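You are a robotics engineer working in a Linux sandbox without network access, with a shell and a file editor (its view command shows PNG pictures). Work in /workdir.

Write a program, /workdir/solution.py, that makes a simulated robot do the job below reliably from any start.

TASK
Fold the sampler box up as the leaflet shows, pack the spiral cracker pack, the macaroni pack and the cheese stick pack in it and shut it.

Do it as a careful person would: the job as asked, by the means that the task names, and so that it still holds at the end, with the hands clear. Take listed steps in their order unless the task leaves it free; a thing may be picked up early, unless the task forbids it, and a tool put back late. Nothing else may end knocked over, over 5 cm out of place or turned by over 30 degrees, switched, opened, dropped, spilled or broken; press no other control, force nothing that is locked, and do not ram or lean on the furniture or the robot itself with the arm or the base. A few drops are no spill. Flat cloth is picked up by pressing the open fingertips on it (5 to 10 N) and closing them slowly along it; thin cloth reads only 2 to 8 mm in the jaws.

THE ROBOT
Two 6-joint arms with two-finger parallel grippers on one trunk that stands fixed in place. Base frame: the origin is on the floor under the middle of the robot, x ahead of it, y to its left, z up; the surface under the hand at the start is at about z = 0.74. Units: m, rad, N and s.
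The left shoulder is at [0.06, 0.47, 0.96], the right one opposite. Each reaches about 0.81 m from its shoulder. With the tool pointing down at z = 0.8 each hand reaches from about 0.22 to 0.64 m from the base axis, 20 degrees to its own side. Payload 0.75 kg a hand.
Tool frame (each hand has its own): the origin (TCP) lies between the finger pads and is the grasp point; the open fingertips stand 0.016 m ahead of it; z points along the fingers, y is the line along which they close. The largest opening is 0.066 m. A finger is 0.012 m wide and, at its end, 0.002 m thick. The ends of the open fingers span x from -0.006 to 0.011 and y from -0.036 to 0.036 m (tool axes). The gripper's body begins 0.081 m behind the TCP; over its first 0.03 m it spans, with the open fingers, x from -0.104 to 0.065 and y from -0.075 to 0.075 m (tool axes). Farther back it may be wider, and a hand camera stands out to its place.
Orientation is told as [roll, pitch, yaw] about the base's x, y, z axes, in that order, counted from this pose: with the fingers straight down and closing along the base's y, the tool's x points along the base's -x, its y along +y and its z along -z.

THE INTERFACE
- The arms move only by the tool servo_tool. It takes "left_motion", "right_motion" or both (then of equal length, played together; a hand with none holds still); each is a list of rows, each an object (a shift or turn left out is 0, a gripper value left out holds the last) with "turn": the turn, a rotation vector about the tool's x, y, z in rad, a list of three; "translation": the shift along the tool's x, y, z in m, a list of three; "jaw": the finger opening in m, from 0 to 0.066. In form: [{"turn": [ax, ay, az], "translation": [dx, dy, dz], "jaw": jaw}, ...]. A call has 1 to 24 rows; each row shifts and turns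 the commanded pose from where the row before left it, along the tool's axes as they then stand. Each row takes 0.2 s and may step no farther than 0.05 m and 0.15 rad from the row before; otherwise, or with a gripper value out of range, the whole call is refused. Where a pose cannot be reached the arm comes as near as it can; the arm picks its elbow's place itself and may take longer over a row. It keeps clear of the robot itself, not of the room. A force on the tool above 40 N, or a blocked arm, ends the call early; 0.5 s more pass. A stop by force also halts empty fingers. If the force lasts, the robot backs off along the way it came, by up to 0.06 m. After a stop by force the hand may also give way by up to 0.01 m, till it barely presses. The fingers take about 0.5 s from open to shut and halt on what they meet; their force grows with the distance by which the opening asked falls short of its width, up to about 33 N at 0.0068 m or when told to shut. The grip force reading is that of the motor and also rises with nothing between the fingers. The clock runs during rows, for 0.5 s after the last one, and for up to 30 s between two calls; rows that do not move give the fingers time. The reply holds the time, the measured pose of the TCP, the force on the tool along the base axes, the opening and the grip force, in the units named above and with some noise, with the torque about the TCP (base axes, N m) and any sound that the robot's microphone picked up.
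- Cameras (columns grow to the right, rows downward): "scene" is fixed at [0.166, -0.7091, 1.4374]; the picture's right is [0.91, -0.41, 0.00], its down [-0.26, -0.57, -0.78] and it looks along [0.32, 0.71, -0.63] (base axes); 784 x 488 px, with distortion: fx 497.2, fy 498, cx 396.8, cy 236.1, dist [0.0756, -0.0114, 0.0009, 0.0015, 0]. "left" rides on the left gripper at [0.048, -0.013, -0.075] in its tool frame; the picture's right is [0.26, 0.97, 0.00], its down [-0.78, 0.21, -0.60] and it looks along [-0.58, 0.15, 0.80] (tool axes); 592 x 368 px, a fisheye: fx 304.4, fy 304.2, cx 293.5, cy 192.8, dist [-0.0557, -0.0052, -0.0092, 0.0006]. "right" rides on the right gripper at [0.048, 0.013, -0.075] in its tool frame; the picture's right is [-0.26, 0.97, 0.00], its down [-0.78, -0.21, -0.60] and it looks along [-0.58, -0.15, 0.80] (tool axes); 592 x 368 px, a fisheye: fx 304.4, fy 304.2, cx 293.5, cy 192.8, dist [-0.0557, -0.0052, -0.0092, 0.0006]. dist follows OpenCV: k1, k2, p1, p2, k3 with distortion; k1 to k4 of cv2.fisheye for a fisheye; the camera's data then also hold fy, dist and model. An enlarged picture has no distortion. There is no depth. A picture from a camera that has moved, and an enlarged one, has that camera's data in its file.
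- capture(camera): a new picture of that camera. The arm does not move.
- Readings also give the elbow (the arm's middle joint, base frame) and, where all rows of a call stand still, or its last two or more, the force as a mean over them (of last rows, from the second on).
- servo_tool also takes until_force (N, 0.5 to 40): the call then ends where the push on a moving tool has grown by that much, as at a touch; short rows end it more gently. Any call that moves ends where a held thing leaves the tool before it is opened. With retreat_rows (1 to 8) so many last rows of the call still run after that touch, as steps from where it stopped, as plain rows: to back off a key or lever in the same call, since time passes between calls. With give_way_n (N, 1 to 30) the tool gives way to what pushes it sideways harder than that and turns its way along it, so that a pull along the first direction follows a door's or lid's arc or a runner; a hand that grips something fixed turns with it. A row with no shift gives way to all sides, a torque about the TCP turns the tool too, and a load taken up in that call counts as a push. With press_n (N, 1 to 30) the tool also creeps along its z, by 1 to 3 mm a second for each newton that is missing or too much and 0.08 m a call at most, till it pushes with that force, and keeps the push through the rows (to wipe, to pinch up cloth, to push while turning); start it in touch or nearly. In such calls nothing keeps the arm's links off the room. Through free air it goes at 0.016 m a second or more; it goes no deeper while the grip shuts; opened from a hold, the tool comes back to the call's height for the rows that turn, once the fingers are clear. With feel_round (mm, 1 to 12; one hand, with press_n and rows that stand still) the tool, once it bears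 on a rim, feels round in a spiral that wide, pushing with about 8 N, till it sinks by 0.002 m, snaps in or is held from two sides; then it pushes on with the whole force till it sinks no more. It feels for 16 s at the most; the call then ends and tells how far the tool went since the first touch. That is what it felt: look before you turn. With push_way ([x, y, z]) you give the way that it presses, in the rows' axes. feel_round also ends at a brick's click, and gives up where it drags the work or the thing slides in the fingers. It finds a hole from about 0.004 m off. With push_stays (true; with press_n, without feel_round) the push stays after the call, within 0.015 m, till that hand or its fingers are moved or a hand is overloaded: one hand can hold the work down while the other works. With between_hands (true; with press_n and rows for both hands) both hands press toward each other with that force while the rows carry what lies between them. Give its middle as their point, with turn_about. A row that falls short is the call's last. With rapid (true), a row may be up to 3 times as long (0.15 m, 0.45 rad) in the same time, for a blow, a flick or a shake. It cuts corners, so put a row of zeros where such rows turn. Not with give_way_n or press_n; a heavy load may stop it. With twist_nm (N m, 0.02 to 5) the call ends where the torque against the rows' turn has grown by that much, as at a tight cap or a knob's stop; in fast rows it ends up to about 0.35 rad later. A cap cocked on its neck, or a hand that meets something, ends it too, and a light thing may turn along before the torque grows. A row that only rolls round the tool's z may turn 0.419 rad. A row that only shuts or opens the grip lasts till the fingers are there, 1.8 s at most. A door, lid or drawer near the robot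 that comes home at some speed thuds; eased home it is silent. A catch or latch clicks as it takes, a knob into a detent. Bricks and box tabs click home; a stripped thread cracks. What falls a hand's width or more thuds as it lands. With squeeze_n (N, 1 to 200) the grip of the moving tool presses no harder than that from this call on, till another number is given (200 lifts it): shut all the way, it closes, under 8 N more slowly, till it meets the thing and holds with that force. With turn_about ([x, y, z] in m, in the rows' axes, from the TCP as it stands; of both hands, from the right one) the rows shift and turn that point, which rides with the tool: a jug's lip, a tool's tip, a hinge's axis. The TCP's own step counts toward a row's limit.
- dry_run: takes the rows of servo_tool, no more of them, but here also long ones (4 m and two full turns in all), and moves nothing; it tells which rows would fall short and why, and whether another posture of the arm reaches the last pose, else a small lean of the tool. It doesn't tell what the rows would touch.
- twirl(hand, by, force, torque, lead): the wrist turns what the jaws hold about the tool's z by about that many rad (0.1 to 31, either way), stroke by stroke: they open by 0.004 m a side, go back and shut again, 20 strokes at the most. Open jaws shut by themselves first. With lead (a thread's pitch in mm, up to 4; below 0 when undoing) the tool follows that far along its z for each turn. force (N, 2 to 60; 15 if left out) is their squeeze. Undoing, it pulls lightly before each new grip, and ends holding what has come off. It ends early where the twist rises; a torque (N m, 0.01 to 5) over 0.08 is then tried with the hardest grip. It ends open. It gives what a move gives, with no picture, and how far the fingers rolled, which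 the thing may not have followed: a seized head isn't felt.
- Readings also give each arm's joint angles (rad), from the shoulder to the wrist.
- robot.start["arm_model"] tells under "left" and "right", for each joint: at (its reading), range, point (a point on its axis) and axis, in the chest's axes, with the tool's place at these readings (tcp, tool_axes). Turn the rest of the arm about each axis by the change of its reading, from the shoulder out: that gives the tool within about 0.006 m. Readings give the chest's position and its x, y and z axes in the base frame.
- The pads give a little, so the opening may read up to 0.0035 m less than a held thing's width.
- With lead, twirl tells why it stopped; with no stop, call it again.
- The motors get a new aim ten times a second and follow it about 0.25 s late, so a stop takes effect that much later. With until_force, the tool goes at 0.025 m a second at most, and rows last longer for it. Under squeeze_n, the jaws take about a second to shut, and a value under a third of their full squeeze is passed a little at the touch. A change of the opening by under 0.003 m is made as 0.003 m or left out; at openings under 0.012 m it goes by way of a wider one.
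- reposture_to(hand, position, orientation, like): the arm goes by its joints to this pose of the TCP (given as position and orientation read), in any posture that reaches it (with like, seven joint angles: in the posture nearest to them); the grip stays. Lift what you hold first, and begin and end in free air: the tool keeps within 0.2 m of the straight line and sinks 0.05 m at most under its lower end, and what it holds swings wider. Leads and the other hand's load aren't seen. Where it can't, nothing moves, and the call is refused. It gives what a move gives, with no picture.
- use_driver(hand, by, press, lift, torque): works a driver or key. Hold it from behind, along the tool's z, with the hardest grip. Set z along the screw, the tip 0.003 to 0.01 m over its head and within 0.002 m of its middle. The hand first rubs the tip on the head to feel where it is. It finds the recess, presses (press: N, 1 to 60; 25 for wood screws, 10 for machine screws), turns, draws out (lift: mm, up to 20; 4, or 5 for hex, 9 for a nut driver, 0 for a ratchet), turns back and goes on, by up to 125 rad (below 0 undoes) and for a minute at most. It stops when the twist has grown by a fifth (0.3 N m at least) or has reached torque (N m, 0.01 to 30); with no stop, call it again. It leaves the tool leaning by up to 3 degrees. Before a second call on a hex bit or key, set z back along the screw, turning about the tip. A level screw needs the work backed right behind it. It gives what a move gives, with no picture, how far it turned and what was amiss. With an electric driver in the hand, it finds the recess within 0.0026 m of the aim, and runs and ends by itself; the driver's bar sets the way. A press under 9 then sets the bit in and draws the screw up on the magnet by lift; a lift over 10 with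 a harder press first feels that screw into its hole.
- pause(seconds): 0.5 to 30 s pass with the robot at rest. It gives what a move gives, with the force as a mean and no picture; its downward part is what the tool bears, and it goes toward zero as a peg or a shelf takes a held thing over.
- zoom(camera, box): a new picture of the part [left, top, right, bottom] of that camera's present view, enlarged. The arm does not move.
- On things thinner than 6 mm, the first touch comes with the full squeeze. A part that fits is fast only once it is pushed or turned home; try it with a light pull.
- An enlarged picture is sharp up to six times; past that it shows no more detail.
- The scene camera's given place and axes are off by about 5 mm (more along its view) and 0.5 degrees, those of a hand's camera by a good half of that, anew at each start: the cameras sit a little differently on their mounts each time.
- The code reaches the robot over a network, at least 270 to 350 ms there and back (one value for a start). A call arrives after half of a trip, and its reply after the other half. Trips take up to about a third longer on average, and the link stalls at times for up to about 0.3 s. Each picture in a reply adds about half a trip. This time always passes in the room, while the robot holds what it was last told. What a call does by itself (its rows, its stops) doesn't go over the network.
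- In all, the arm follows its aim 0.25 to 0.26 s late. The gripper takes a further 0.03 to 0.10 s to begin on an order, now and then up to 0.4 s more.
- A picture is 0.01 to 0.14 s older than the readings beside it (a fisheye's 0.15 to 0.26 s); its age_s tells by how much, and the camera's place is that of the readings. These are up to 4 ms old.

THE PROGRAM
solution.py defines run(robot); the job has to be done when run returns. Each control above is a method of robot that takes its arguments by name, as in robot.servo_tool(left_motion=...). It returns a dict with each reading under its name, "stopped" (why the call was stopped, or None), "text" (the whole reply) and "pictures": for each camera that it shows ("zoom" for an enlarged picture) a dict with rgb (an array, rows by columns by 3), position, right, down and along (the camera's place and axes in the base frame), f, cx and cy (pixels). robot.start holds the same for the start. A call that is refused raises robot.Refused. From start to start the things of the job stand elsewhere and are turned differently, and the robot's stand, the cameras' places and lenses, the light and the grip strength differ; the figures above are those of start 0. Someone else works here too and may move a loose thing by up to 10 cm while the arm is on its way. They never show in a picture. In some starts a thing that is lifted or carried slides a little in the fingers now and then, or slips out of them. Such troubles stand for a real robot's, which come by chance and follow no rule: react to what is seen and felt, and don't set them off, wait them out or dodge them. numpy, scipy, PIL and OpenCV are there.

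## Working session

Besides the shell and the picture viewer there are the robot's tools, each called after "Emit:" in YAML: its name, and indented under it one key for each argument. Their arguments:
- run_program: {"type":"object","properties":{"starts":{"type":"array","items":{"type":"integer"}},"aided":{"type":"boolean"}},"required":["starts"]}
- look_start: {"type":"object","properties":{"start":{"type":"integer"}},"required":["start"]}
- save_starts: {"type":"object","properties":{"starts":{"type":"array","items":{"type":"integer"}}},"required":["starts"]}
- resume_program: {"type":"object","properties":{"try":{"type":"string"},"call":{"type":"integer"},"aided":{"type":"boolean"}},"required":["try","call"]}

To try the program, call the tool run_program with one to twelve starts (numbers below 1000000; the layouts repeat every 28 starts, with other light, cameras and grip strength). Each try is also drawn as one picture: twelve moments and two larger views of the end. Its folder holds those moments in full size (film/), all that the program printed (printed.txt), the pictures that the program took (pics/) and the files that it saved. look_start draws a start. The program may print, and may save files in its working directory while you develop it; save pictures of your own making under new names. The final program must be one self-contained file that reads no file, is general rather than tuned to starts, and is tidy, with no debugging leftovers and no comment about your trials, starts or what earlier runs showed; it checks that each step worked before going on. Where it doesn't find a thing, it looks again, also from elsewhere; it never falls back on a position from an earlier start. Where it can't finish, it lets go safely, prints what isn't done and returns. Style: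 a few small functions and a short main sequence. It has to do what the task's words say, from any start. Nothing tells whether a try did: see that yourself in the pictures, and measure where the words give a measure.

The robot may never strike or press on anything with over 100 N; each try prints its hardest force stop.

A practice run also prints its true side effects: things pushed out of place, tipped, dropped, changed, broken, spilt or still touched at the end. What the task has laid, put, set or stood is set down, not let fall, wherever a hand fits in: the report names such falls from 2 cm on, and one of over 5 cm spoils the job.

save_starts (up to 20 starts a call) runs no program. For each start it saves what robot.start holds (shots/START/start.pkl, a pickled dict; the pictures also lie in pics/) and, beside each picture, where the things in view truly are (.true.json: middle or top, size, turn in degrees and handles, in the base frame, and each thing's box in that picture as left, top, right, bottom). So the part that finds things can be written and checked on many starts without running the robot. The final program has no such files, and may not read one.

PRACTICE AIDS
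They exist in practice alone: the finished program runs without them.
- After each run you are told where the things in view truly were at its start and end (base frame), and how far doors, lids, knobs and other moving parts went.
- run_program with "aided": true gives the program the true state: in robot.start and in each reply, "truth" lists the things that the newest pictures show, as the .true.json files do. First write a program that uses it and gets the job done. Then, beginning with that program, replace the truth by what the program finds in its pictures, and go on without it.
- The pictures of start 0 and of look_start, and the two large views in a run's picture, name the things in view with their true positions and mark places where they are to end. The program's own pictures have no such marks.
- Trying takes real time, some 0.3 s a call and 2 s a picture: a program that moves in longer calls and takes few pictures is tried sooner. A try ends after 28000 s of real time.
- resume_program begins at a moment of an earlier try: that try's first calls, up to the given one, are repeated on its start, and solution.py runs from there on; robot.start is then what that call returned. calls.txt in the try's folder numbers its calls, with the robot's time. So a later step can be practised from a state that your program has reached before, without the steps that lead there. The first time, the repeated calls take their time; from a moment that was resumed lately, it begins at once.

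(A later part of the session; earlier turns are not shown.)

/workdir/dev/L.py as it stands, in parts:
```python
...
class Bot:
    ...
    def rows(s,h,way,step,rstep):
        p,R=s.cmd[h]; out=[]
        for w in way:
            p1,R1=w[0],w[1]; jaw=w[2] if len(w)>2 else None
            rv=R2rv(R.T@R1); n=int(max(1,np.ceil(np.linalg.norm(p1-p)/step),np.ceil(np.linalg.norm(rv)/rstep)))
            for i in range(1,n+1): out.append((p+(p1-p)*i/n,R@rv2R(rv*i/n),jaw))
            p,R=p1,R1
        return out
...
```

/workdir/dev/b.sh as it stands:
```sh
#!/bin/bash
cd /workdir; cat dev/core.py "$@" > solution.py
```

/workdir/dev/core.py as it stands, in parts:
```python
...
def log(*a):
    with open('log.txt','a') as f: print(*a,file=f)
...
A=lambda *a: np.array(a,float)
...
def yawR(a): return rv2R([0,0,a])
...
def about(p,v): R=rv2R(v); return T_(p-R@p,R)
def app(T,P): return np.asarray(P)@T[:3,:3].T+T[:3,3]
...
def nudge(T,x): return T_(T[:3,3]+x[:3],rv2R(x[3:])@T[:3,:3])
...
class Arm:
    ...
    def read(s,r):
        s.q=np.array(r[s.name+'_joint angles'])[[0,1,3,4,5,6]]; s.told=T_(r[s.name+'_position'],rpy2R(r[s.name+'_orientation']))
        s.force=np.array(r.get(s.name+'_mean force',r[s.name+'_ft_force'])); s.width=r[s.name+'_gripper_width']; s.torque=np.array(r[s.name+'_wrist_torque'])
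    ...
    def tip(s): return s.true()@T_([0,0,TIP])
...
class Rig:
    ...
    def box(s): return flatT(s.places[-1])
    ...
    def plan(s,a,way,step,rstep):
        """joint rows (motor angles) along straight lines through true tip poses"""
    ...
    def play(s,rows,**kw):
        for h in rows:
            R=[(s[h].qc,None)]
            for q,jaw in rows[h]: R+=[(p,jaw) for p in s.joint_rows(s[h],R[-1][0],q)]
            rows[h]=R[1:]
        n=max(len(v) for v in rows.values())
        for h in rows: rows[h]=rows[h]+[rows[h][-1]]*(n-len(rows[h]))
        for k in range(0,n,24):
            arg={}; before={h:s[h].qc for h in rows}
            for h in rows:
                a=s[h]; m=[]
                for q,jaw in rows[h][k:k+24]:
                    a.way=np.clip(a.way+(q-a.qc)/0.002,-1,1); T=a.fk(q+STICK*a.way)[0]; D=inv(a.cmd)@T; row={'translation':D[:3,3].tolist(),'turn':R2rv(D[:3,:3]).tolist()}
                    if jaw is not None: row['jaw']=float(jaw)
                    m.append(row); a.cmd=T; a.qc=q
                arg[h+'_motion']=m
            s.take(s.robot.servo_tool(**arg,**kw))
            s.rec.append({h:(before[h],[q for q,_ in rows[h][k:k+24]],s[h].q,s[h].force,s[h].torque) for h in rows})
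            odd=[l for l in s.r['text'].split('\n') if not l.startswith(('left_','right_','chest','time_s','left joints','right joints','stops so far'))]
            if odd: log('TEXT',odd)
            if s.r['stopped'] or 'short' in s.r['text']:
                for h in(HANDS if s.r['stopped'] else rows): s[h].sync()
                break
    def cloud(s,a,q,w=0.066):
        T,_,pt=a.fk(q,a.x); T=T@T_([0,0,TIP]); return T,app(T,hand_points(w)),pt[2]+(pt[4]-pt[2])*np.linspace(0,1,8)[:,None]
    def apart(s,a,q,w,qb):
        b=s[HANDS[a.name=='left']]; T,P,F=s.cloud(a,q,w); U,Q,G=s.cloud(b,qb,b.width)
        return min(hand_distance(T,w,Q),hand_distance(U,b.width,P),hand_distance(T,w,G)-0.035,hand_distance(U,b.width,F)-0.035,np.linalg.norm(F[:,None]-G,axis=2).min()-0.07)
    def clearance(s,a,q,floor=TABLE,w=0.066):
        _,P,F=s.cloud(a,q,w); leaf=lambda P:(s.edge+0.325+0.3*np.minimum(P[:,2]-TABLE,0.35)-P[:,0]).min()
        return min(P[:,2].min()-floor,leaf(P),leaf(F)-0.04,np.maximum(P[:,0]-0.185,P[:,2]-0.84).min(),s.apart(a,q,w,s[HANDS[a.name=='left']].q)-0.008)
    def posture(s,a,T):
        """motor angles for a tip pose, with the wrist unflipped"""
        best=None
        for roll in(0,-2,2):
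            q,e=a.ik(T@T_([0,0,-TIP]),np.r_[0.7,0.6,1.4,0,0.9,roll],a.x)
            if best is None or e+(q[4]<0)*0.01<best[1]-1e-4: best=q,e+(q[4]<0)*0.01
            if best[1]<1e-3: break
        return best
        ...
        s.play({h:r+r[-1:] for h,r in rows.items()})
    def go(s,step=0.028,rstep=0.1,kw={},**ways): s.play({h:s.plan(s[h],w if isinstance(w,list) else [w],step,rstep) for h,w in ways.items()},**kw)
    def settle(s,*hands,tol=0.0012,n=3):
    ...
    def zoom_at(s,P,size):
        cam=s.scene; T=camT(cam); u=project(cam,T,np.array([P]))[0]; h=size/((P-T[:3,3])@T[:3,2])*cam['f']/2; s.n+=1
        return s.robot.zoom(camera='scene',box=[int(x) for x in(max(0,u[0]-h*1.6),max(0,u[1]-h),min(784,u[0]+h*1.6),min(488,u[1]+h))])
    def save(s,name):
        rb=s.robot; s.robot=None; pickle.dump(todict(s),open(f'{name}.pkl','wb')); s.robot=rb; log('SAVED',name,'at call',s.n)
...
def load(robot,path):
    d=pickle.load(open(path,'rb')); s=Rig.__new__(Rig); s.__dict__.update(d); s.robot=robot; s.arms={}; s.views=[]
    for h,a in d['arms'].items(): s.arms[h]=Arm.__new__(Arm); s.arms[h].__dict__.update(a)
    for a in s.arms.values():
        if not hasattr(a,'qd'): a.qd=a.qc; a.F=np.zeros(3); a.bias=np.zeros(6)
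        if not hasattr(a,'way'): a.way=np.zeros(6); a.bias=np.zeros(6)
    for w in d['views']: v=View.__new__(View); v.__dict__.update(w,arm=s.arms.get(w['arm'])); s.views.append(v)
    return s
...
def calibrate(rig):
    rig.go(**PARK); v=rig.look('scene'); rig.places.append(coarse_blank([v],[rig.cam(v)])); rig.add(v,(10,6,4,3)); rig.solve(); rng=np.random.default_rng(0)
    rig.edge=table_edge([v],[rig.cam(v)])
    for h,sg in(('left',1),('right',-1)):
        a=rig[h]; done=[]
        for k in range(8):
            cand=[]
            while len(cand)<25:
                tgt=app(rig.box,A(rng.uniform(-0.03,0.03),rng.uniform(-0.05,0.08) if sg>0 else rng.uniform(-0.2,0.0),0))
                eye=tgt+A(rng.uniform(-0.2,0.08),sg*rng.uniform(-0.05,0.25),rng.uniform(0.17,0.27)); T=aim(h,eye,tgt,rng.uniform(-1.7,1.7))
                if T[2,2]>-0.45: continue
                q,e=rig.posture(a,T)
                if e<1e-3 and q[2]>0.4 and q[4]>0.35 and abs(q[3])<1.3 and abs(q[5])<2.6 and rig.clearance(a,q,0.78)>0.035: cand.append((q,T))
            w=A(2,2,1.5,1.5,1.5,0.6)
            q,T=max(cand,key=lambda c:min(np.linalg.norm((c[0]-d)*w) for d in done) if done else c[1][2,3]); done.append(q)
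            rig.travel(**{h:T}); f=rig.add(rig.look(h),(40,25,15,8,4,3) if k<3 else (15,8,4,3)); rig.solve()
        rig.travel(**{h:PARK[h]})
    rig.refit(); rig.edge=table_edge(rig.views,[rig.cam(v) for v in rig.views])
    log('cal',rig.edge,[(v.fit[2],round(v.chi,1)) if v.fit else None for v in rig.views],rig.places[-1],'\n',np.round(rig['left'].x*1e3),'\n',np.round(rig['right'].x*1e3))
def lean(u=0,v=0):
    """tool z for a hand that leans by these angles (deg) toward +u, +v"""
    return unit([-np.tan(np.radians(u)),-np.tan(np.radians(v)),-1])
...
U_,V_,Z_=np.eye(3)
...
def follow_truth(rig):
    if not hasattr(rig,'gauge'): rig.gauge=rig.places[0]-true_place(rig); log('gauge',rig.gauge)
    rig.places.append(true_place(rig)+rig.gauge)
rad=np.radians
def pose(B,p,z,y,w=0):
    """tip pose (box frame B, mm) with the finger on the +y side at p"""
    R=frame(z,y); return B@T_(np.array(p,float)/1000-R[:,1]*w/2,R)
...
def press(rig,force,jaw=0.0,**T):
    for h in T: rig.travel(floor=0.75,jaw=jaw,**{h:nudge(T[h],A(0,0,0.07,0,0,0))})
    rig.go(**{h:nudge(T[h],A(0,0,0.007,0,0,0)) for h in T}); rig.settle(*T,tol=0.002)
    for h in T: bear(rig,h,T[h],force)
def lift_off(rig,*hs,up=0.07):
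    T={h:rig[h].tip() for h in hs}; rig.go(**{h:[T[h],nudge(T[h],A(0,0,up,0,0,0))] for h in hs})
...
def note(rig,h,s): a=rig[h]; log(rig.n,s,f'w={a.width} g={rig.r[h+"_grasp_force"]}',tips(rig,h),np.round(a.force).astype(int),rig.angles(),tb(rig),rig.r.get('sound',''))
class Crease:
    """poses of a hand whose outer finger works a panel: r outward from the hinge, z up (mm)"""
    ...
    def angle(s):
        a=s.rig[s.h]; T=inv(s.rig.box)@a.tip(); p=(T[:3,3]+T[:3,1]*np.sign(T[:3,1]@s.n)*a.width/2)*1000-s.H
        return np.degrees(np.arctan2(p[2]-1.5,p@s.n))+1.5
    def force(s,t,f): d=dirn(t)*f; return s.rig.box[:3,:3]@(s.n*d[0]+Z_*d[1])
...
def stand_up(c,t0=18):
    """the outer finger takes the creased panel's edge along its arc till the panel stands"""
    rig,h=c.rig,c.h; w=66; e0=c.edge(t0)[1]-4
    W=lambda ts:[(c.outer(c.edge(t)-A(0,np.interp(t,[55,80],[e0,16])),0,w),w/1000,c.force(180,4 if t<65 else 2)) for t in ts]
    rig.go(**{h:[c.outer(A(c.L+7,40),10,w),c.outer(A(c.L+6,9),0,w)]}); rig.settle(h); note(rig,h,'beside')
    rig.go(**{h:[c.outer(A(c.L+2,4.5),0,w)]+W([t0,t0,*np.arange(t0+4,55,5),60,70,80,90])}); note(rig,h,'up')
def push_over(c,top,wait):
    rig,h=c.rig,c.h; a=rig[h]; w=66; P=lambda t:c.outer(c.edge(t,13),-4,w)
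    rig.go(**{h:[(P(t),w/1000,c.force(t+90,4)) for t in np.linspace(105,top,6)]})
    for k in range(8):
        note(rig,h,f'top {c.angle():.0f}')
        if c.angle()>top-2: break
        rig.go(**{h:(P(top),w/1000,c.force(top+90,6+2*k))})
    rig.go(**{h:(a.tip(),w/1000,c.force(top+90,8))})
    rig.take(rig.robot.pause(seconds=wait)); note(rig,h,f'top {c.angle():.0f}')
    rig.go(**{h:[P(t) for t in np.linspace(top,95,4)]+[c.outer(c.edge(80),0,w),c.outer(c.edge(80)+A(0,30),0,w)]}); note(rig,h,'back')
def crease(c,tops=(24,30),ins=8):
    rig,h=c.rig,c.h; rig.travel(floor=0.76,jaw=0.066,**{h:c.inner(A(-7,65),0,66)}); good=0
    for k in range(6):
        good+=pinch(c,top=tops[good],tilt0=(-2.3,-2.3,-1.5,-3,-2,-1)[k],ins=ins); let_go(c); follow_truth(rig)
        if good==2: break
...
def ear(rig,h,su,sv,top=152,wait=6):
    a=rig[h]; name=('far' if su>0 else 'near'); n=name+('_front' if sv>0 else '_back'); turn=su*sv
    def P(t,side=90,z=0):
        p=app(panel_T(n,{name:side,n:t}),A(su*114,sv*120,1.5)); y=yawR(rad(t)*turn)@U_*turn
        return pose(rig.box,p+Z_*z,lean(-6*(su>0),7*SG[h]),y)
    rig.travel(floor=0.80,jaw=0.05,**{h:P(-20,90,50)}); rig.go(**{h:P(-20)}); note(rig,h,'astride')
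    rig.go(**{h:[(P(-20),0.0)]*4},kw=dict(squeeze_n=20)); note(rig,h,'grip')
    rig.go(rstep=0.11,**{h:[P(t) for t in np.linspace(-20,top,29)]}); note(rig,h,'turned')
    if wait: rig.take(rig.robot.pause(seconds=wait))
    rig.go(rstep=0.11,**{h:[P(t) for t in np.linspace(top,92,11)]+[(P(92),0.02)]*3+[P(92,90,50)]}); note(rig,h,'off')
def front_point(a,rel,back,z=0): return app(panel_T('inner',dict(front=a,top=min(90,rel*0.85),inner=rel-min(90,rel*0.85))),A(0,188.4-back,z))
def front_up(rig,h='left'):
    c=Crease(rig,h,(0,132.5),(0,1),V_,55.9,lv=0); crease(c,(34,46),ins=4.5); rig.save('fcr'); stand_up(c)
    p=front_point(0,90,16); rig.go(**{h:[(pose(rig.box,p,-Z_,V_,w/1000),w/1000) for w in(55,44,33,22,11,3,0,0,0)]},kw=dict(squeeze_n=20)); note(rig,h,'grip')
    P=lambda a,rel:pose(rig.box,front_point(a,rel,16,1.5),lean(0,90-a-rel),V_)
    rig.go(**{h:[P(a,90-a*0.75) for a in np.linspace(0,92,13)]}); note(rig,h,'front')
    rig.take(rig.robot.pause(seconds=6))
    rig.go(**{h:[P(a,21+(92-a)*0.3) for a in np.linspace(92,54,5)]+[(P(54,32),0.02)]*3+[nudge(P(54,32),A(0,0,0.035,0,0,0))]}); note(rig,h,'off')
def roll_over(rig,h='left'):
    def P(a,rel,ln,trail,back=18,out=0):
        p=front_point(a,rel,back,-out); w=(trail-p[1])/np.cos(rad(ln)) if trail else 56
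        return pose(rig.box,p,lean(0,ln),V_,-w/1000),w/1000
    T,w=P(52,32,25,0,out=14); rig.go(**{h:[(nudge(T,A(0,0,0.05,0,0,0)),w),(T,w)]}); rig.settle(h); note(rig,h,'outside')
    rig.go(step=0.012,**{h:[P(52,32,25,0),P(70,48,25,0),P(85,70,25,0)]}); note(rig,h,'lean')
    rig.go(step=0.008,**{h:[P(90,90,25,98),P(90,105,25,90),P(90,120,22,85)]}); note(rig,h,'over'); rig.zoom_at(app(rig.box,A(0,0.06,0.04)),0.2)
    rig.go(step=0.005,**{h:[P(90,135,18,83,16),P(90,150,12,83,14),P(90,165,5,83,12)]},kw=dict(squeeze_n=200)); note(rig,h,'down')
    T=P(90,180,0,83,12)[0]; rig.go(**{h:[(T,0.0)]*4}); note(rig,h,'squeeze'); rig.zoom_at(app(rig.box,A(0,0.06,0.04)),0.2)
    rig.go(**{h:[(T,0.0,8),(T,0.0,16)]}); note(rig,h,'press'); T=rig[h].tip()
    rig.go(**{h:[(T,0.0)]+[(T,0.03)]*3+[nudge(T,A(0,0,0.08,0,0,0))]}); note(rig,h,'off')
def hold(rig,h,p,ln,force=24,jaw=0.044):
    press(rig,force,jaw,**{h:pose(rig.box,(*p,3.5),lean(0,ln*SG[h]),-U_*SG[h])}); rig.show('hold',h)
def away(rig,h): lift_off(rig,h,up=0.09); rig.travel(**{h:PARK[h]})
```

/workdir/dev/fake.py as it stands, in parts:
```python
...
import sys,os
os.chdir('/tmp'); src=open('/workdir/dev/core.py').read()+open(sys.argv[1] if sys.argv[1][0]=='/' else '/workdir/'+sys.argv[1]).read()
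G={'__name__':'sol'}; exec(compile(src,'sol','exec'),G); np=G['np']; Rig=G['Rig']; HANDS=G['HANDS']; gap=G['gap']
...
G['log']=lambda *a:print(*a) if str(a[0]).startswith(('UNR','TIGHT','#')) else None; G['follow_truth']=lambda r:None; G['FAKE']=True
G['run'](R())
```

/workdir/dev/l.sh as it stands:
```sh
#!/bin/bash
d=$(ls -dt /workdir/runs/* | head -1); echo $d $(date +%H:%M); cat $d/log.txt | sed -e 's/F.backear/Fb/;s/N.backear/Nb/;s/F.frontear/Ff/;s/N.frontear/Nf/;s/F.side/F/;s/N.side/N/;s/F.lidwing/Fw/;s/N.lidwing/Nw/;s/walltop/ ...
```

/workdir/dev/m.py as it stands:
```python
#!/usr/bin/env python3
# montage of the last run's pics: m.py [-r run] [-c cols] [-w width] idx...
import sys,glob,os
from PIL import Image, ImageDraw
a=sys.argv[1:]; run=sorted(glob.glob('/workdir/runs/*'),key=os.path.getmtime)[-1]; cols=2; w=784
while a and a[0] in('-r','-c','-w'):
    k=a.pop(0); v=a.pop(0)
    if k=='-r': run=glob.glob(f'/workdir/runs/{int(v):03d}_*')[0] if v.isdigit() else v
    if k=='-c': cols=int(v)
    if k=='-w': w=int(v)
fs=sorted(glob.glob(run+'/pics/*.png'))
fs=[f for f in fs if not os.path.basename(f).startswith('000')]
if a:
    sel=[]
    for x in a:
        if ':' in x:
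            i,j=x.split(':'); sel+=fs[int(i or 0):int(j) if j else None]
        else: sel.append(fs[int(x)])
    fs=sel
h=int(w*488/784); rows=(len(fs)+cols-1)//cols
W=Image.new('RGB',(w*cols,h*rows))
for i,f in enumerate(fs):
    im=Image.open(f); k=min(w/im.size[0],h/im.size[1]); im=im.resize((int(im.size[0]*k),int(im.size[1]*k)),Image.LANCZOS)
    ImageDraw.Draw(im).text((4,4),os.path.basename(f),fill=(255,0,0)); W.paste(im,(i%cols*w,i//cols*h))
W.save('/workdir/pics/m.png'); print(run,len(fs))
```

```bash
cd /workdir
python3 - <<'E'
s=open('/workdir/dev/core.py').read()
s=s.replace("dict(front=a,top=min(90,rel*0.85),inner=rel-min(90,rel*0.85))","dict(front=a,top=max(rel/7,rel-120),inner=rel-max(rel/7,rel-120))")
i=s.index("def roll_over"); j=s.index("def hold(")
s=s[:i]+'''def roll_over(rig,h='left',u=35):
    def P(a,rel,ln,trail,back=18,out=0):
        p=front_point(a,rel,back,-out-1.5)+U_*u; w=(trail-p[1])/np.cos(rad(ln)) if trail else 56
        return pose(rig.box,p,lean(0,ln),V_,-w/1000),w/1000
    T,w=P(52,32,25,0,out=14); rig.go(**{h:[(nudge(T,A(0,0,0.05,0,0,0)),w),(T,w)]}); rig.settle(h); note(rig,h,'outside')
    rig.go(step=0.012,**{h:[P(52,32,25,0),P(70,48,25,0),P(85,70,25,0),P(90,90,25,98),P(90,105,25,90),P(90,120,22,85)]}); note(rig,h,'over')
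    T=pose(rig.box,(u,84,24),-Z_,V_,0.010)
    rig.go(step=0.005,**{h:[P(90,135,18,84,16),P(90,150,12,84,14),P(90,165,5,84,14),(T,0.012)]},kw=dict(squeeze_n=10)); note(rig,h,'down')
    rig.go(**{h:[(T,0.0)]*4}); note(rig,h,'squeeze')
    lift_off(rig,'right',up=0.11); press(rig,28,right=pose(rig.box,(-50,74.5,54),lean(-20,-15),U_)); note(rig,'right','press'); rig.zoom_at(app(rig.box,A(0,0.06,0.04)),0.2)
    away(rig,'right'); T=rig[h].tip()
    rig.go(**{h:[(T,0.03)]*3+[nudge(T,A(0,0,0.08,0,0,0))]}); note(rig,h,'off')
'''+s[j:]
s=s.replace("""    def go(s,step=0.028,rstep=0.1,kw={},**ways): s.play({h:s.plan(s[h],w if isinstance(w,list) else [w],step,rstep) for h,w in ways.items()},**kw)""","""    def go(s,step=0.028,rstep=0.1,kw={},**ways): s.play({h:s.plan(s[h],w if isinstance(w,list) else [w],step,rstep) for h,w in ways.items()},**kw)""")
s=s.replace("""            if odd: log('TEXT',odd)
""","""            if odd: log('TEXT',odd)
            if 'left the tool' in (s.r['stopped'] or ''):
                done=k+int(s.r['stopped'].split('row ')[1].split()[0])-1
                for h in HANDS: s[h].cmd=s[h].told; s[h].qc=s[h].q
                return s.play({h:r[done:] for h,r in rows.items()},**kw)
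""")
open('/workdir/dev/core.py','w').write(s)
E
cat > dev/e2.py <<'E'
def run(robot):
    rig=load(robot,'/workdir/runs/038_start13/fup.pkl'); h='left'
    roll_over(rig); rig.save('front')
E
python3 dev/fake.py dev/e2.py -v; dev/b.sh dev/e2.py; grep -n "stopped" runs/038_start13/calls.txt | head -3
```

```text
-- front 484
```

```bash
cd /workdir; sed -i "s/^G\['run'\](R())/G['note']=lambda r,h,t:show(r,t,h)\nG['run'](R())/" dev/fake.py; python3 dev/fake.py dev/e2.py -v
```

```text
outside l[ 0.41  0.45  1.86  0.65  0.72 -0.06]
over l[0.62 0.63 1.62 0.52 0.7  0.26]
down l[0.73 0.75 1.39 0.04 0.99 0.71]
squeeze l[0.73 0.75 1.39 0.04 0.99 0.71]
press r[ 1.22  1.06  0.73 -0.33  0.98  2.99] lim=0.069 hands=0.0
off l[0.73 0.62 1.33 0.04 1.17 0.71] lim=0.069 hands=0.0
-- front 484
```

```bash
cd /workdir; cat > dev/t11.py <<'E'
exec(open('/workdir/dev/core.py').read())
import itertools
rig=load(None,'/workdir/runs/038_start13/fup.pkl'); L,R=rig['left'],rig['right']; L.width=0.01; R.width=0
rig.places.append(A(0.39,0.03,0)); res=[]
for ul,ll,lv in itertools.product((25,40,55),(0,10),(0,5)):
    ql,e=rig.posture(L,pose(rig.box,(ul,84,24),lean(ll,lv),V_,0.01))
    if e>1e-3: continue
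    for ur,lu,lw,yaw in itertools.product((-40,-60),(0,-15,-30),(-10,-25),range(0,360,45)):
        q,e=rig.posture(R,pose(rig.box,(ur,74.5,54),lean(lu,lw),yawR(rad(yaw))@V_))
        if e>1e-3: continue
        m=np.minimum(q-R.lim[:,0],R.lim[:,1]-q).min()
        if m>0.25 and q[4]>0.35: res.append((round(rig.apart(R,q,0,ql),3),ul,ll,lv,ur,lu,lw,yaw,round(m,2),np.round(q,1),round(rig.clearance(R,q,0.7,0),3)))
res.sort(key=lambda r:-r[0])
for r in res[:6]+[r for r in res if r[1]<=40 and r[2]==0 and r[5]>-30][:12]: print(*r)
print(R.lim.T)
E
python3 dev/t11.py
```

```text
0.058 55 10 5 -60 -30 -25 0 0.38 [ 1.3  0.8  1.3 -0.7  0.6  1.6] 0.008
0.057 55 10 5 -60 -30 -25 45 0.38 [ 1.3  0.8  1.3 -0.7  0.6  1. ] -0.005
0.057 55 10 5 -60 -30 -25 135 0.38 [ 1.3  0.8  1.3 -0.7  0.6 -0.6] 0.017
0.057 55 10 5 -60 -30 -25 315 0.38 [ 1.3  0.8  1.3 -0.7  0.6  2.5] 0.024
0.056 55 10 0 -60 -30 -25 0 0.38 [ 1.3  0.8  1.3 -0.7  0.6  1.6] 0.008
0.056 55 10 0 -60 -30 -25 45 0.38 [ 1.3  0.8  1.3 -0.7  0.6  1. ] -0.005
0.018 40 0 5 -60 -15 -25 90 0.38 [ 1.2  0.8  1.2 -0.1  0.6 -0.3] -0.008
0.016 40 0 0 -60 -15 -25 90 0.38 [ 1.2  0.8  1.2 -0.1  0.6 -0.3] -0.008
0.012 40 0 0 -60 -15 -25 135 0.38 [ 1.2  0.8  1.2 -0.1  0.6 -1.1] 0.015
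0.012 40 0 0 -60 -15 -25 315 0.38 [ 1.2  0.8  1.2 -0.1  0.6  2.1] 0.015
0.012 40 0 5 -60 -15 -25 135 0.38 [ 1.2  0.8  1.2 -0.1  0.6 -1.1] 0.015
0.012 40 0 5 -60 -15 -25 315 0.38 [ 1.2  0.8  1.2 -0.1  0.6  2.1] 0.015
0.01 40 0 5 -60 -15 -25 0 0.38 [ 1.2  0.8  1.2 -0.1  0.6  1.2] 0.014
0.008 25 0 5 -60 -15 -25 0 0.38 [ 1.2  0.8  1.2 -0.1  0.6  1.2] 0.014
0.007 40 0 0 -60 -15 -25 45 0.38 [ 1.2  0.8  1.2 -0.1  0.6  0.4] -0.008
0.007 40 0 5 -60 -15 -25 45 0.38 [ 1.2  0.8  1.2 -0.1  0.6  0.4] -0.008
0.007 40 0 5 -60 -15 -25 180 0.38 [ 1.2  0.8  1.2 -0.1  0.6 -1.9] 0.014
0.007 40 0 5 -60 -15 -25 225 0.36 [ 1.2  0.8  1.2 -0.1  0.6 -2.7] 0.019
[[-3.0543 -1.8151  0.0349 -3.0543 -1.8326 -3.0543]
 [ 3.0543  1.2217  3.1067  3.0543  2.1991  3.0543]]
```

```bash
cd /workdir; python3 - <<'E'
s=open('/workdir/dev/core.py').read()
i=s.index("    T=pose(rig.box,(u,84,24)"); j=s.index("def hold(")
s=s[:i]+'''    G=lambda t,z=43:rig.box@about(A(0,0.083,0.054),A(rad(t),0,0))@pose(np.eye(4),(u,84+t/15,z),-Z_,V_,0.010+t/7500)
    rig.go(step=0.005,**{h:[P(90,135,18,84,20),P(90,150,12,84,22),P(90,165,5,84,26),(G(0),0.012),(G(0),0.0),(G(0),0.0)]},kw=dict(squeeze_n=200)); note(rig,h,'squeeze')
    for t in(10,20,30): rig.go(**{h:[(G(t),0.0,6)]}); note(rig,h,'tilt')
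    rig.zoom_at(app(rig.box,A(0,0.06,0.04)),0.2); T=rig[h].tip()
    rig.go(**{h:[(T,0.0)]+[(T,0.03)]*3+[nudge(T,A(0,0,0.08,0,0,0))]}); note(rig,h,'off')
'''+s[j:]
s=s.replace("def roll_over(rig,h='left',u=35)","def roll_over(rig,h='left',u=0)")
open('/workdir/dev/core.py','w').write(s)
E
python3 dev/fake.py dev/e2.py -v; dev/b.sh dev/e2.py
```

```text
outside l[ 0.45  0.38  2.    0.69  0.65 -0.08]
over l[0.67 0.56 1.76 0.55 0.62 0.26]
squeeze l[0.78 0.64 1.52 0.04 0.96 0.76]
tilt l[ 0.83  0.72  1.38 -0.09  1.15  0.86]
tilt l[ 0.88  0.82  1.22 -0.19  1.36  0.93]
tilt l[ 0.91  0.94  1.04 -0.27  1.57  0.95]
off l[ 0.91  0.83  0.98 -0.28  1.73  0.9 ]
-- front 470
```

Emit:
resume_program:
  try: "runs/038_start13"
  call: 198
  aided: true

```text
start 13: the program ran to its end; ended at 473 s after 9 calls; force stops 0; side effects: sampler back is still touched; picture: runs/039_start13/film.png
truly, at the start (base frame, m): sampler box middle [0.411, 0.001, 0.741], turned -179.0 degrees; spiral cracker pack middle [0.624, 0.186, 0.754], turned 34.0 degrees; sampler box inside top [0.411, -0.001, 0.743], turned -179.0 degrees; macaroni pack middle [0.476, 0.299, 0.754], turned 73.0 degrees; cheese stick pack middle [0.37, -0.385, 0.754], turned -119.0 degrees; sampler box right back ear middle [0.301, -0.107, 0.741], turned to 0.0 degrees (shut 90.0, open 0.0); sampler box back wall middle [0.413, -0.106, 0.741], turned to -0.0 degrees (shut 90.0, open 0.0); sampler box right side middle [0.299, -0.001, 0.741], turned to 0.0 degrees (shut 90.0, open 0.0); sampler box right lid wing middle [0.312, -0.213, 0.741], turned to 0.0 degrees (shut 90.0, open 0.0); sampler box lid middle [0.414, -0.208, 0.741], turned to 0.0 degrees (shut 90.0, open 0.0); sampler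 box right front ear middle [0.298, 0.107, 0.741], turned to -0.0 degrees (shut 90.0, open 0.0); sampler box inner wall middle [0.409, 0.166, 0.741], turned to -0.0 degrees (shut 90.0, open 0.0); sampler box wall top middle [0.409, 0.137, 0.741], turned to -0.0 degrees (shut 90.0, open 0.0); sampler box front wall middle [0.41, 0.108, 0.741], turned to -0.0 degrees (shut 90.0, open 0.0); sampler box left back ear middle [0.525, -0.104, 0.741], turned to 0.0 degrees (shut 90.0, open 0.0); sampler box leaflet middle [0.641, -0.124, 0.89], turned -90.0 degrees
truly, at the end (base frame, m): sampler box middle [0.395, 0.051, 0.741], turned 180.0 degrees; spiral cracker pack middle [0.624, 0.186, 0.754], turned 34.0 degrees; sampler box inside top [0.395, 0.049, 0.743], turned 180.0 degrees; macaroni pack middle [0.476, 0.299, 0.754], turned 73.0 degrees; cheese stick pack middle [0.37, -0.385, 0.754], turned -119.0 degrees; sampler box back wall middle [0.394, -0.057, 0.741], turned to -0.0 degrees (shut 90.0, open 0.0); sampler box right back ear middle [0.335, -0.028, 0.768], turned to 89.7 degrees (shut 90.0, open 0.0); sampler box inner wall middle [0.395, 0.142, 0.8], turned to 70.8 degrees (shut 90.0, open 0.0); sampler box left back ear middle [0.454, -0.028, 0.769], turned to 90.0 degrees (shut 90.0, open 0.0); sampler box lid middle [0.393, -0.159, 0.742], turned to 0.4 degrees (shut 90.0, open 0.0); sampler box wall top middle [0.395, 0.164, 0.785], turned to 30.9 degrees (shut 90.0, open 0.0); sampler box front wall middle [0.395, 0.148, 0.762], turned to 52.1 degrees (shut 90.0, open 0.0); sampler box left front ear middle [0.454, 0.129, 0.769], turned to 88.2 degrees (shut 90.0, open 0.0); sampler box right front ear middle [0.337, 0.129, 0.768], turned to 89.6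 degrees (shut 90.0, open 0.0); sampler box right lid wing middle [0.292, -0.161, 0.742], turned to 0.2 degrees (shut 90.0, open 0.0); sampler box left lid wing middle [0.495, -0.163, 0.742], turned to 0.3 degrees (shut 90.0, open 0.0)
truly, parts that move: sampler box right back ear turns from 90 (shut) to 0 (open) degrees: 0 at the start, 0 to 89.9 on the way, 89.7 at the end; sampler box back wall turns from 90 (shut) to 0 (open) degrees: -0 at the start, -0 to 2.5 on the way, -0 at the end; sampler box right side turns from 90 (shut) to 0 (open) degrees: 0 at the start, 0 to 88.8 on the way, 88.8 at the end; sampler box right lid wing turns from 90 (shut) to 0 (open) degrees: 0 at the start, 0 to 0.3 on the way, 0.2 at the end; sampler box lid turns from 90 (shut) to 0 (open) degrees: 0 at the start, 0 to 0.4 on the way, 0.4 at the end; sampler box right front ear turns from 90 (shut) to 0 (open) degrees: -0 at the start, -0 to 90.2 on the way, 89.6 at the end; sampler box inner wall turns from 90 (shut) to 0 (open) degrees: -0 at the start, -0 to 126.4 on the way, 70.8 at the end; sampler box wall top turns from 90 (shut) to 0 (open) degrees: -0 at the start, -0 to 59.5 on the way, 30.9 at the end
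```

```bash
cd /workdir; dev/l.sh 200 60 | sed -e 's/[FN][bf]=\(89\|90\|91\) //g'
```

```text
/workdir/runs/039_start13 18:42
200 outside w=0.0562 g=0.0 [0.8 136.7 76.1] [0.8 187.7 52.4] [-5 2 1] front=50 inner=31 N=88 top=1 ([0.395, 0.05], 180.0) 
201 over w=0.0369 g=0.5 [4.6 49.8 50.3] [4.7 83.9 36.3] [-4 4 5] front=90 inner=95 F=86 N=88 top=15 ([0.395, 0.05], 180.0) 
202 squeeze w=0.0114 g=32.7 [4.3 68.5 44.8] [4.3 79.9 44.7] [-1 1 0] back=2 front=90 inner=126 F=87 N=88 top=39 ([0.395, 0.05], 180.0) 
203 tilt w=0.0094 g=29.0 [4. 73.7 36.7] [4. 83. 38.2] [-1 0 1] front=91 inner=123 F=87 N=89 top=55 ([0.395, 0.05], 180.0) 
204 tilt w=0.0117 g=32.8 [3.8 73.9 35.7] [3.7 84.9 39.5] [-3 3 5] front=90 inner=121 F=88 N=89 top=59 ([0.395, 0.05], 180.0) 
205 tilt w=0.0148 g=32.9 [3.6 73.9 35.6] [3.5 86.8 42.7] [-1 2 6] back=2 front=90 inner=120 F=88 N=89 top=59 ([0.395, 0.05], 180.0) 
207 off w=0.0302 g=0.1 [5.1 68. 107. ] [5.3 94.3 121.7] [0 0 -3] front=52 inner=71 Ff=88 top=31 ([0.395, 0.051], 180.0) 
SAVED front at call 207
```

```bash
cd /workdir; python3 dev/m.py -c 1 -w 700 0
```

```text
/workdir/runs/039_start13 1
```

View /workdir/pics/m.png

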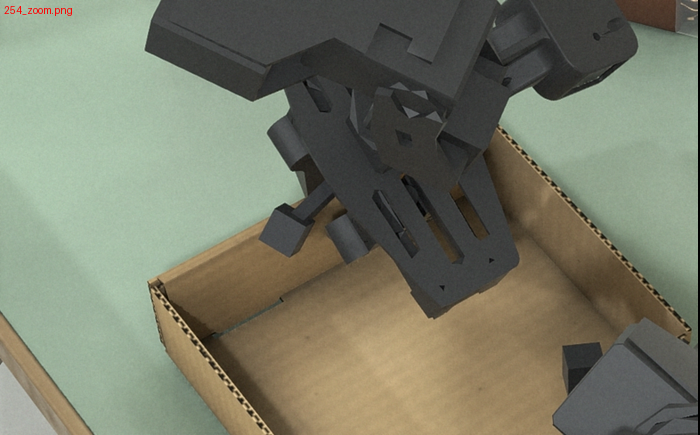

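```bash
cd /workdir; python3 - <<'E'
s=open('/workdir/dev/core.py').read()
i=s.index("    G=lambda t,z=43"); j=s.index("def hold(")
s=s[:i]+'''    T=pose(rig.box,(u,84,24),lean(10,0),V_,0.010)
    rig.go(step=0.005,**{h:[P(90,135,18,84,16),P(90,150,12,84,14),P(90,165,5,84,14),(T,0.012)]},kw=dict(squeeze_n=8)); note(rig,h,'down')
    rig.go(**{h:[(T,0.0)]*4}); note(rig,h,'squeeze')
    lift_off(rig,'right',up=0.11); U=pose(rig.box,(-60,75,55),lean(-25,-25),yawR(rad(315))@V_); press(rig,12,right=U); note(rig,'right','press')
    for F in(12,18,24,30): rig.go(right=(U,None,F)); note(rig,'right','press')
    rig.zoom_at(app(rig.box,A(0,0.06,0.04)),0.2)
    away(rig,'right'); T=rig[h].tip()
    rig.go(**{h:[(T,0.03)]*3+[nudge(T,A(0,0,0.08,0,0,0))]}); note(rig,h,'off')
'''+s[j:]
s=s.replace("def roll_over(rig,h='left',u=0)","def roll_over(rig,h='left',u=45)")
open('/workdir/dev/core.py','w').write(s)
E
python3 dev/fake.py dev/e2.py; dev/b.sh dev/e2.py
```

```text
-- front 489
```

Emit:
resume_program:
  try: "runs/038_start13"
  call: 198
  aided: true

```text
start 13: the program ran to its end; ended at 498 s after 22 calls; force stops 0; side effects: sampler front is still touched; sampler inner is still touched; picture: runs/040_start13/film.png
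truly, at the start (base frame, m): sampler box middle [0.411, 0.001, 0.741], turned -179.0 degrees; spiral cracker pack middle [0.624, 0.186, 0.754], turned 34.0 degrees; sampler box inside top [0.411, -0.001, 0.743], turned -179.0 degrees; macaroni pack middle [0.476, 0.299, 0.754], turned 73.0 degrees; cheese stick pack middle [0.37, -0.385, 0.754], turned -119.0 degrees; sampler box right back ear middle [0.301, -0.107, 0.741], turned to 0.0 degrees (shut 90.0, open 0.0); sampler box back wall middle [0.413, -0.106, 0.741], turned to -0.0 degrees (shut 90.0, open 0.0); sampler box right side middle [0.299, -0.001, 0.741], turned to 0.0 degrees (shut 90.0, open 0.0); sampler box right lid wing middle [0.312, -0.213, 0.741], turned to 0.0 degrees (shut 90.0, open 0.0); sampler box lid middle [0.414, -0.208, 0.741], turned to 0.0 degrees (shut 90.0, open 0.0); sampler box right front ear middle [0.298, 0.107, 0.741], turned to -0.0 degrees (shut 90.0, open 0.0); sampler box inner wall middle [0.409, 0.166, 0.741], turned to -0.0 degrees (shut 90.0, open 0.0); sampler box wall top middle [0.409, 0.137, 0.741], turned to -0.0 degrees (shut 90.0, open 0.0); sampler box front wall middle [0.41, 0.108, 0.741], turned to -0.0 degrees (shut 90.0, open 0.0); sampler box left back ear middle [0.525, -0.104, 0.741], turned to 0.0 degrees (shut 90.0, open 0.0); sampler box leaflet middle [0.641, -0.124, 0.89], turned -90.0 degrees
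truly, at the end (base frame, m): sampler box middle [0.394, 0.068, 0.793], turned 179.0 degrees; spiral cracker pack middle [0.624, 0.186, 0.754], turned 34.0 degrees; sampler box inside top [0.394, 0.066, 0.794], turned 179.0 degrees; macaroni pack middle [0.476, 0.299, 0.754], turned 73.0 degrees; cheese stick pack middle [0.37, -0.385, 0.754], turned -119.0 degrees; sampler box left front ear middle [0.449, 0.139, 0.84], turned to 89.3 degrees (shut 90.0, open 0.0); sampler box inner wall middle [0.39, 0.125, 0.84], turned to 100.2 degrees (shut 90.0, open 0.0); sampler box wall top middle [0.388, 0.14, 0.86], turned to 43.4 degrees (shut 90.0, open 0.0); sampler box front wall middle [0.391, 0.145, 0.832], turned to 86.9 degrees (shut 90.0, open 0.0); sampler box left side middle [0.478, 0.061, 0.83], turned to 87.9 degrees (shut 90.0, open 0.0); sampler box right front ear middle [0.334, 0.142, 0.825], turned to 89.4 degrees (shut 90.0, open 0.0); sampler box left back ear middle [0.449, -0.015, 0.813], turned to 89.7 degrees (shut 90.0, open 0.0); sampler box right side middle [0.304, 0.066, 0.807], turned to 88.0 degrees (shut 90.0, open 0.0); sampler box back wall middle [0.394, -0.038, 0.776], turned to 1.7 degrees (shut 90.0, open 0.0); sampler box right back ear middle [0.332, -0.012, 0.798], turned to 89.5 degrees (shut 90.0, open 0.0); sampler box left lid wing middle [0.494, -0.145, 0.776], turned to 0.3 degrees (shut 90.0, open 0.0)
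truly, parts that move: sampler box right back ear turns from 90 (shut) to 0 (open) degrees: 0 at the start, 0 to 89.7 on the way, 89.5 at the end; sampler box back wall turns from 90 (shut) to 0 (open) degrees: -0 at the start, -1.3 to 1.7 on the way, 1.7 at the end; sampler box right side turns from 90 (shut) to 0 (open) degrees: 0 at the start, 0 to 88.4 on the way, 88 at the end; sampler box right lid wing turns from 90 (shut) to 0 (open) degrees: 0 at the start, 0 to 0.2 on the way, 0.2 at the end; sampler box lid turns from 90 (shut) to 0 (open) degrees: 0 at the start, -0.3 to 0.4 on the way, -0.3 at the end; sampler box right front ear turns from 90 (shut) to 0 (open) degrees: -0 at the start, -0 to 90.1 on the way, 89.4 at the end; sampler box inner wall turns from 90 (shut) to 0 (open) degrees: -0 at the start, -0 to 130.2 on the way, 100.2 at the end; sampler box wall top turns from 90 (shut) to 0 (open) degrees: -0 at the start, -0 to 63.1 on the way, 43.4 at the end
```

```bash
cd /workdir; dev/l.sh 200 60 | sed -e 's/[FN][bf]=\(89\|90\|91\) //g'
```

```text
/workdir/runs/040_start13 18:44
200 outside w=0.0562 g=0.0 [45.3 137.5 75.8] [45.2 188.4 52.1] [-5 3 1] front=50 inner=31 N=88 top=1 ([0.395, 0.05], 180.0) 
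201 over w=0.0369 g=0.5 [50.5 49.9 50.4] [50.5 84. 36.4] [-4 4 5] front=90 inner=96 F=86 top=14 ([0.395, 0.05], 180.0) 
202 down w=0.0224 g=5.7 [50.9 60.4 30.9] [51. 82.7 30.4] [-2 0 4] front=90 inner=128 F=86 top=21 ([0.395, 0.05], 180.0) 
203 squeeze w=0.0224 g=5.7 [50.7 60.5 30.7] [50.8 82.9 30.2] [-3 1 4] front=90 inner=128 F=87 top=21 ([0.395, 0.05], 180.0) 
211 press w=0.0 g=25.7 [-61. 76.6 57.4] [-61. 76.6 57.4] [1 2 15] back=-1 front=90 inner=130 F=88 N=88 top=25 ([0.394, 0.052], 179.0) 
212 press w=0.0 g=26.0 [-62.3 76.3 56.2] [-62.3 76.3 56.2] [-1 -1 22] back=-1 front=90 inner=129 F=88 N=88 top=27 ([0.394, 0.052], 179.0) 
213 press w=0.0 g=25.5 [-61.1 76. 56.3] [-61.1 76. 56.3] [-1 -3 29] back=-1 front=90 inner=128 F=88 N=88 top=32 ([0.394, 0.052], 179.0) 
214 press w=0.0 g=25.8 [-55.6 59.1 23.7] [-55.6 59.1 23.7] [4 5 23] front=90 inner=117 F=88 N=88 top=63 ([0.388, 0.052], 179.0) 
215 press w=0.0 g=25.2 [-54.5 57.9 22.6] [-54.5 57.9 22.6] [5 3 28] front=90 inner=117 F=88 N=88 top=63 ([0.388, 0.052], 179.0) 
220 off w=0.0302 g=1.4 [52.4 65.7 98.7] [52.3 95.9 99.1] [-1 0 -3] back=2 front=87 inner=100 F=88 N=88 top=43 ([0.395, 0.068], 178.0) 
SAVED front at call 220
```

```bash
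cd /workdir
python3 - <<'E'
s=open('/workdir/dev/core.py').read()
i=s.index("    for k in range(8):\n        note(rig,h,f'top"); j=s.index("    rig.go(**{h:[P(t) for t in np.linspace(top,95,4)]")
s=s[:i]+'''    F,held=10,0
    for k in range(14):
        rig.go(**{h:[(P(top),w/1000,c.force(top+90,F))]*3}); miss=top-c.angle(); note(rig,h,f'top {c.angle():.0f} F={F:.0f}')
        held+=miss<2; F=np.clip(F+np.clip(miss*0.6,-3,2.5),4,24)
        if held==4: break
'''+s[j:]
s=s.replace("P(-20,90,50)}); rig.go(**{h:P(-20)})","P(-28,90,50)}); rig.go(**{h:P(-28)})").replace("[(P(-20),0.0)]*4","[(P(-28),0.0)]*4").replace("np.linspace(-20,top,29)","np.linspace(-28,top,30)")
i=s.index("    T=pose(rig.box,(u,84,24),lean(10,0)"); j=s.index("def hold(")
s=s[:i]+'''    G=lambda t,z=43:rig.box@about(A(0,0.083,0.054),A(rad(t),0,0))@pose(np.eye(4),(u,84+t/15,z),-Z_,V_,0.010+t/7500)
    rig.go(step=0.005,**{h:[P(90,135,18,84,20),P(90,150,12,84,22),P(90,165,5,84,26),(G(0),0.012),(G(0),0.0),(G(0),0.0)]},kw=dict(squeeze_n=200)); note(rig,h,'squeeze')
    for t in(10,20,30): rig.go(**{h:[(G(t),0.0,6)]}); note(rig,h,'tilt')
    rig.zoom_at(app(rig.box,A(0,0.06,0.04)),0.2); T=rig[h].tip()
    rig.go(**{h:[(T,0.0)]+[(T,0.066)]*3+[nudge(T,A(0,0,0.08,0,0,0))]}); note(rig,h,'off')
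'''+s[j:]
s=s.replace("def roll_over(rig,h='left',u=45)","def roll_over(rig,h='left',u=0)")
open('/workdir/dev/core.py','w').write(s)
E
cat > dev/e2.py <<'E'
def run(robot):
    rig=load(robot,'/workdir/runs/018_start13/s1.pkl'); h='left'
    lift_off(rig,'right'); follow_truth(rig); hold(rig,'right',(0,-50),20,jaw=0.038)
    for sg in(1,-1):
        c=Crease(rig,h,(86.5*sg,45),(sg,0),-U_,51.5); crease(c); stand_up(c); push_over(c,156,6); follow_truth(rig)
    rig.save('sides')
    away(rig,h); lift_off(rig,'right'); follow_truth(rig); hold(rig,'right',(0,-150),15)
    for su in(1,-1): ear(rig,h,su,1); follow_truth(rig)
    away(rig,'right'); hold(rig,'left',(0,150),15)
    for su in(1,-1): ear(rig,'right',su,-1); follow_truth(rig)
    rig.save('ears4')
    away(rig,'right'); away(rig,h); follow_truth(rig); hold(rig,'right',(0,-112),25)
    front_up(rig); follow_truth(rig); rig.save('fup'); roll_over(rig); rig.save('front')
E
python3 dev/fake.py dev/e2.py; dev/b.sh dev/e2.py
```

```text
roll l[ 0.76  0.78  1.45 -0.31  0.51  2.54] hands=0.01
open l[ 0.75  0.74  1.43 -0.28  0.56  2.5 ] hands=0.012
roll l[ 0.76  0.78  1.45 -0.31  0.51  2.54] hands=0.01
open l[ 0.75  0.74  1.43 -0.28  0.56  2.5 ] hands=0.012
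roll l[ 0.76  0.78  1.45 -0.31  0.51  2.54] hands=0.01
open l[ 0.75  0.74  1.43 -0.28  0.56  2.5 ] hands=0.012
roll l[ 0.76  0.78  1.45 -0.31  0.51  2.54] hands=0.01
open l[ 0.75  0.74  1.43 -0.28  0.56  2.5 ] hands=0.012
roll l[ 0.76  0.78  1.45 -0.31  0.51  2.54] hands=0.01
open l[ 0.75  0.74  1.43 -0.28  0.56  2.5 ] hands=0.012
roll l[ 0.76  0.78  1.45 -0.31  0.51  2.54] hands=0.01
open l[ 0.75  0.74  1.43 -0.28  0.56  2.5 ] hands=0.012
top l[0.73 0.77 1.37 0.23 0.94 2.18] hands=0.009
top l[0.73 0.77 1.37 0.23 0.94 2.18] hands=0.009
top l[0.73 0.77 1.37 0.23 0.94 2.18] hands=0.009
top l[0.73 0.77 1.37 0.23 0.94 2.18] hands=0.009
back l[0.69 0.74 1.2  0.16 1.09 2.19] hands=0.008
roll l[0.8  0.72 1.57 0.5  1.06 2.12] hands=0.01
open l[0.81 0.66 1.59 0.49 1.09 2.14] hands=0.012
roll l[0.8  0.72 1.57 0.5  1.06 2.12] hands=0.01
open l[0.81 0.66 1.59 0.49 1.09 2.14] hands=0.012
roll l[0.8  0.72 1.57 0.5  1.06 2.12] hands=0.01
open l[0.81 0.66 1.59 0.49 1.09 2.14] hands=0.012
roll l[0.8  0.72 1.57 0.5  1.06 2.12] hands=0.01
open l[0.81 0.66 1.59 0.49 1.09 2.14] hands=0.012
roll l[0.8  0.72 1.57 0.5  1.06 2.12] hands=0.01
open l[0.81 0.66 1.59 0.49 1.09 2.14] hands=0.012
roll l[0.8  0.72 1.57 0.5  1.06 2.12] hands=0.01
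open l[0.81 0.66 1.59 0.49 1.09 2.14] hands=0.012
top l[0.83 0.64 1.63 0.11 0.69 2.33] hands=0.009
top l[0.83 0.64 1.63 0.11 0.69 2.33] hands=0.009
top l[0.83 0.64 1.63 0.11 0.69 2.33] hands=0.009
top l[0.83 0.64 1.63 0.11 0.69 2.33] hands=0.009
back l[0.88 0.46 1.7  0.16 0.85 2.36] hands=0.009
-- sides 270
turned r[ 0.89  1.13  0.61 -0.06  1.22  2.02] lim=0.087
off r[ 0.88  0.84  1.01 -0.06  1.11  0.95] lim=0.087
UNREACHABLE transit right [ 0.2902 -0.0632  0.819 ] 0.017142141264171476 [1.0496 0.4888 1.6624 0.0188 0.8668 3.0143]
UNREACHABLE right [ 0.2902 -0.0632  0.769 ] 0.0143 [1.05 0.59 1.69 0.03 0.74 3.01]
astride r[1.05 0.59 1.69 0.03 0.74 3.01] lim=0.04
UNREACHABLE right [ 0.2902 -0.0632  0.769 ] 0.0143 [1.05 0.59 1.69 0.03 0.74 3.01]
UNREACHABLE right [ 0.2902 -0.0632  0.769 ] 0.0143 [1.05 0.59 1.69 0.03 0.74 3.01]
UNREACHABLE right [ 0.2902 -0.0632  0.769 ] 0.0143 [1.05 0.59 1.69 0.03 0.74 3.01]
UNREACHABLE right [ 0.2902 -0.0632  0.769 ] 0.0143 [1.05 0.59 1.69 0.03 0.74 3.01]
grip r[1.05 0.59 1.69 0.03 0.74 3.01] lim=0.04
UNREACHABLE right [ 0.2902 -0.0632  0.769 ] 0.0143 [1.05 0.59 1.69 0.03 0.74 3.01]
turned r[ 1.06  0.83  1.22  0.01  0.97 -0.02] lim=0.04
-- ears4 373
-- fcr 462
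-- fup 478
-- front 492
```

Emit:
resume_program:
  try: "runs/018_start13"
  call: 54
  aided: true

```text
start 13: the program ran to its end; ended at 530 s after 184 calls; force stops 0; side effects: sampler back is still touched; picture: runs/041_start13/film.png
truly, at the start (base frame, m): sampler box middle [0.411, 0.001, 0.741], turned -179.0 degrees; spiral cracker pack middle [0.624, 0.186, 0.754], turned 34.0 degrees; sampler box inside top [0.411, -0.001, 0.743], turned -179.0 degrees; macaroni pack middle [0.476, 0.299, 0.754], turned 73.0 degrees; cheese stick pack middle [0.37, -0.385, 0.754], turned -119.0 degrees; sampler box right back ear middle [0.301, -0.107, 0.741], turned to 0.0 degrees (shut 90.0, open 0.0); sampler box back wall middle [0.413, -0.106, 0.741], turned to -0.0 degrees (shut 90.0, open 0.0); sampler box right side middle [0.299, -0.001, 0.741], turned to 0.0 degrees (shut 90.0, open 0.0); sampler box right lid wing middle [0.312, -0.213, 0.741], turned to 0.0 degrees (shut 90.0, open 0.0); sampler box lid middle [0.414, -0.208, 0.741], turned to 0.0 degrees (shut 90.0, open 0.0); sampler box right front ear middle [0.298, 0.107, 0.741], turned to -0.0 degrees (shut 90.0, open 0.0); sampler box inner wall middle [0.409, 0.166, 0.741], turned to -0.0 degrees (shut 90.0, open 0.0); sampler box wall top middle [0.409, 0.137, 0.741], turned to -0.0 degrees (shut 90.0, open 0.0); sampler box front wall middle [0.41, 0.108, 0.741], turned to -0.0 degrees (shut 90.0, open 0.0); sampler box left back ear middle [0.525, -0.104, 0.741], turned to 0.0 degrees (shut 90.0, open 0.0); sampler box leaflet middle [0.641, -0.124, 0.89], turned -90.0 degrees
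truly, at the end (base frame, m): sampler box middle [0.396, 0.053, 0.741], turned -180.0 degrees; spiral cracker pack middle [0.624, 0.186, 0.754], turned 34.0 degrees; sampler box inside top [0.396, 0.051, 0.743], turned -180.0 degrees; macaroni pack middle [0.476, 0.299, 0.754], turned 73.0 degrees; cheese stick pack middle [0.37, -0.385, 0.754], turned -119.0 degrees; sampler box back wall middle [0.396, -0.054, 0.741], turned to -0.1 degrees (shut 90.0, open 0.0); sampler box left back ear middle [0.455, -0.025, 0.768], turned to 89.4 degrees (shut 90.0, open 0.0); sampler box inner wall middle [0.395, 0.144, 0.799], turned to 72.7 degrees (shut 90.0, open 0.0); sampler box right back ear middle [0.337, -0.026, 0.768], turned to 89.6 degrees (shut 90.0, open 0.0); sampler box lid middle [0.397, -0.156, 0.742], turned to 0.4 degrees (shut 90.0, open 0.0); sampler box wall top middle [0.395, 0.167, 0.785], turned to 30.6 degrees (shut 90.0, open 0.0); sampler box front wall middle [0.395, 0.151, 0.762], turned to 51.8 degrees (shut 90.0, open 0.0); sampler box left front ear middle [0.453, 0.132, 0.768], turned to 88.6 degrees (shut 90.0, open 0.0); sampler box right front ear middle [0.337, 0.132, 0.768], turned to 88.0 degrees (shut 90.0, open 0.0); sampler box left lid wing middle [0.499, -0.159, 0.742], turned to 0.3 degrees (shut 90.0, open 0.0); sampler box right lid wing middle [0.295, -0.16, 0.742], turned to 0.2 degrees (shut 90.0, open 0.0)
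truly, parts that move: sampler box right back ear turns from 90 (shut) to 0 (open) degrees: 0 at the start, -73.1 to 152.2 on the way, 89.6 at the end; sampler box back wall turns from 90 (shut) to 0 (open) degrees: -0 at the start, -6.3 to 2.8 on the way, -0.1 at the end; sampler box right side turns from 90 (shut) to 0 (open) degrees: 0 at the start, 0 to 159.3 on the way, 87.8 at the end; sampler box right lid wing turns from 90 (shut) to 0 (open) degrees: 0 at the start, 0 to 0.3 on the way, 0.2 at the end; sampler box lid turns from 90 (shut) to 0 (open) degrees: 0 at the start, -0.5 to 4.9 on the way, 0.4 at the end; sampler box right front ear turns from 90 (shut) to 0 (open) degrees: -0 at the start, -73.2 to 152.7 on the way, 88 at the end; sampler box inner wall turns from 90 (shut) to 0 (open) degrees: -0 at the start, -0 to 127.1 on the way, 72.7 at the end; sampler box wall top turns from 90 (shut) to 0 (open) degrees: -0 at the start, -0.4 to 59.4 on the way, 30.6 at the end
```

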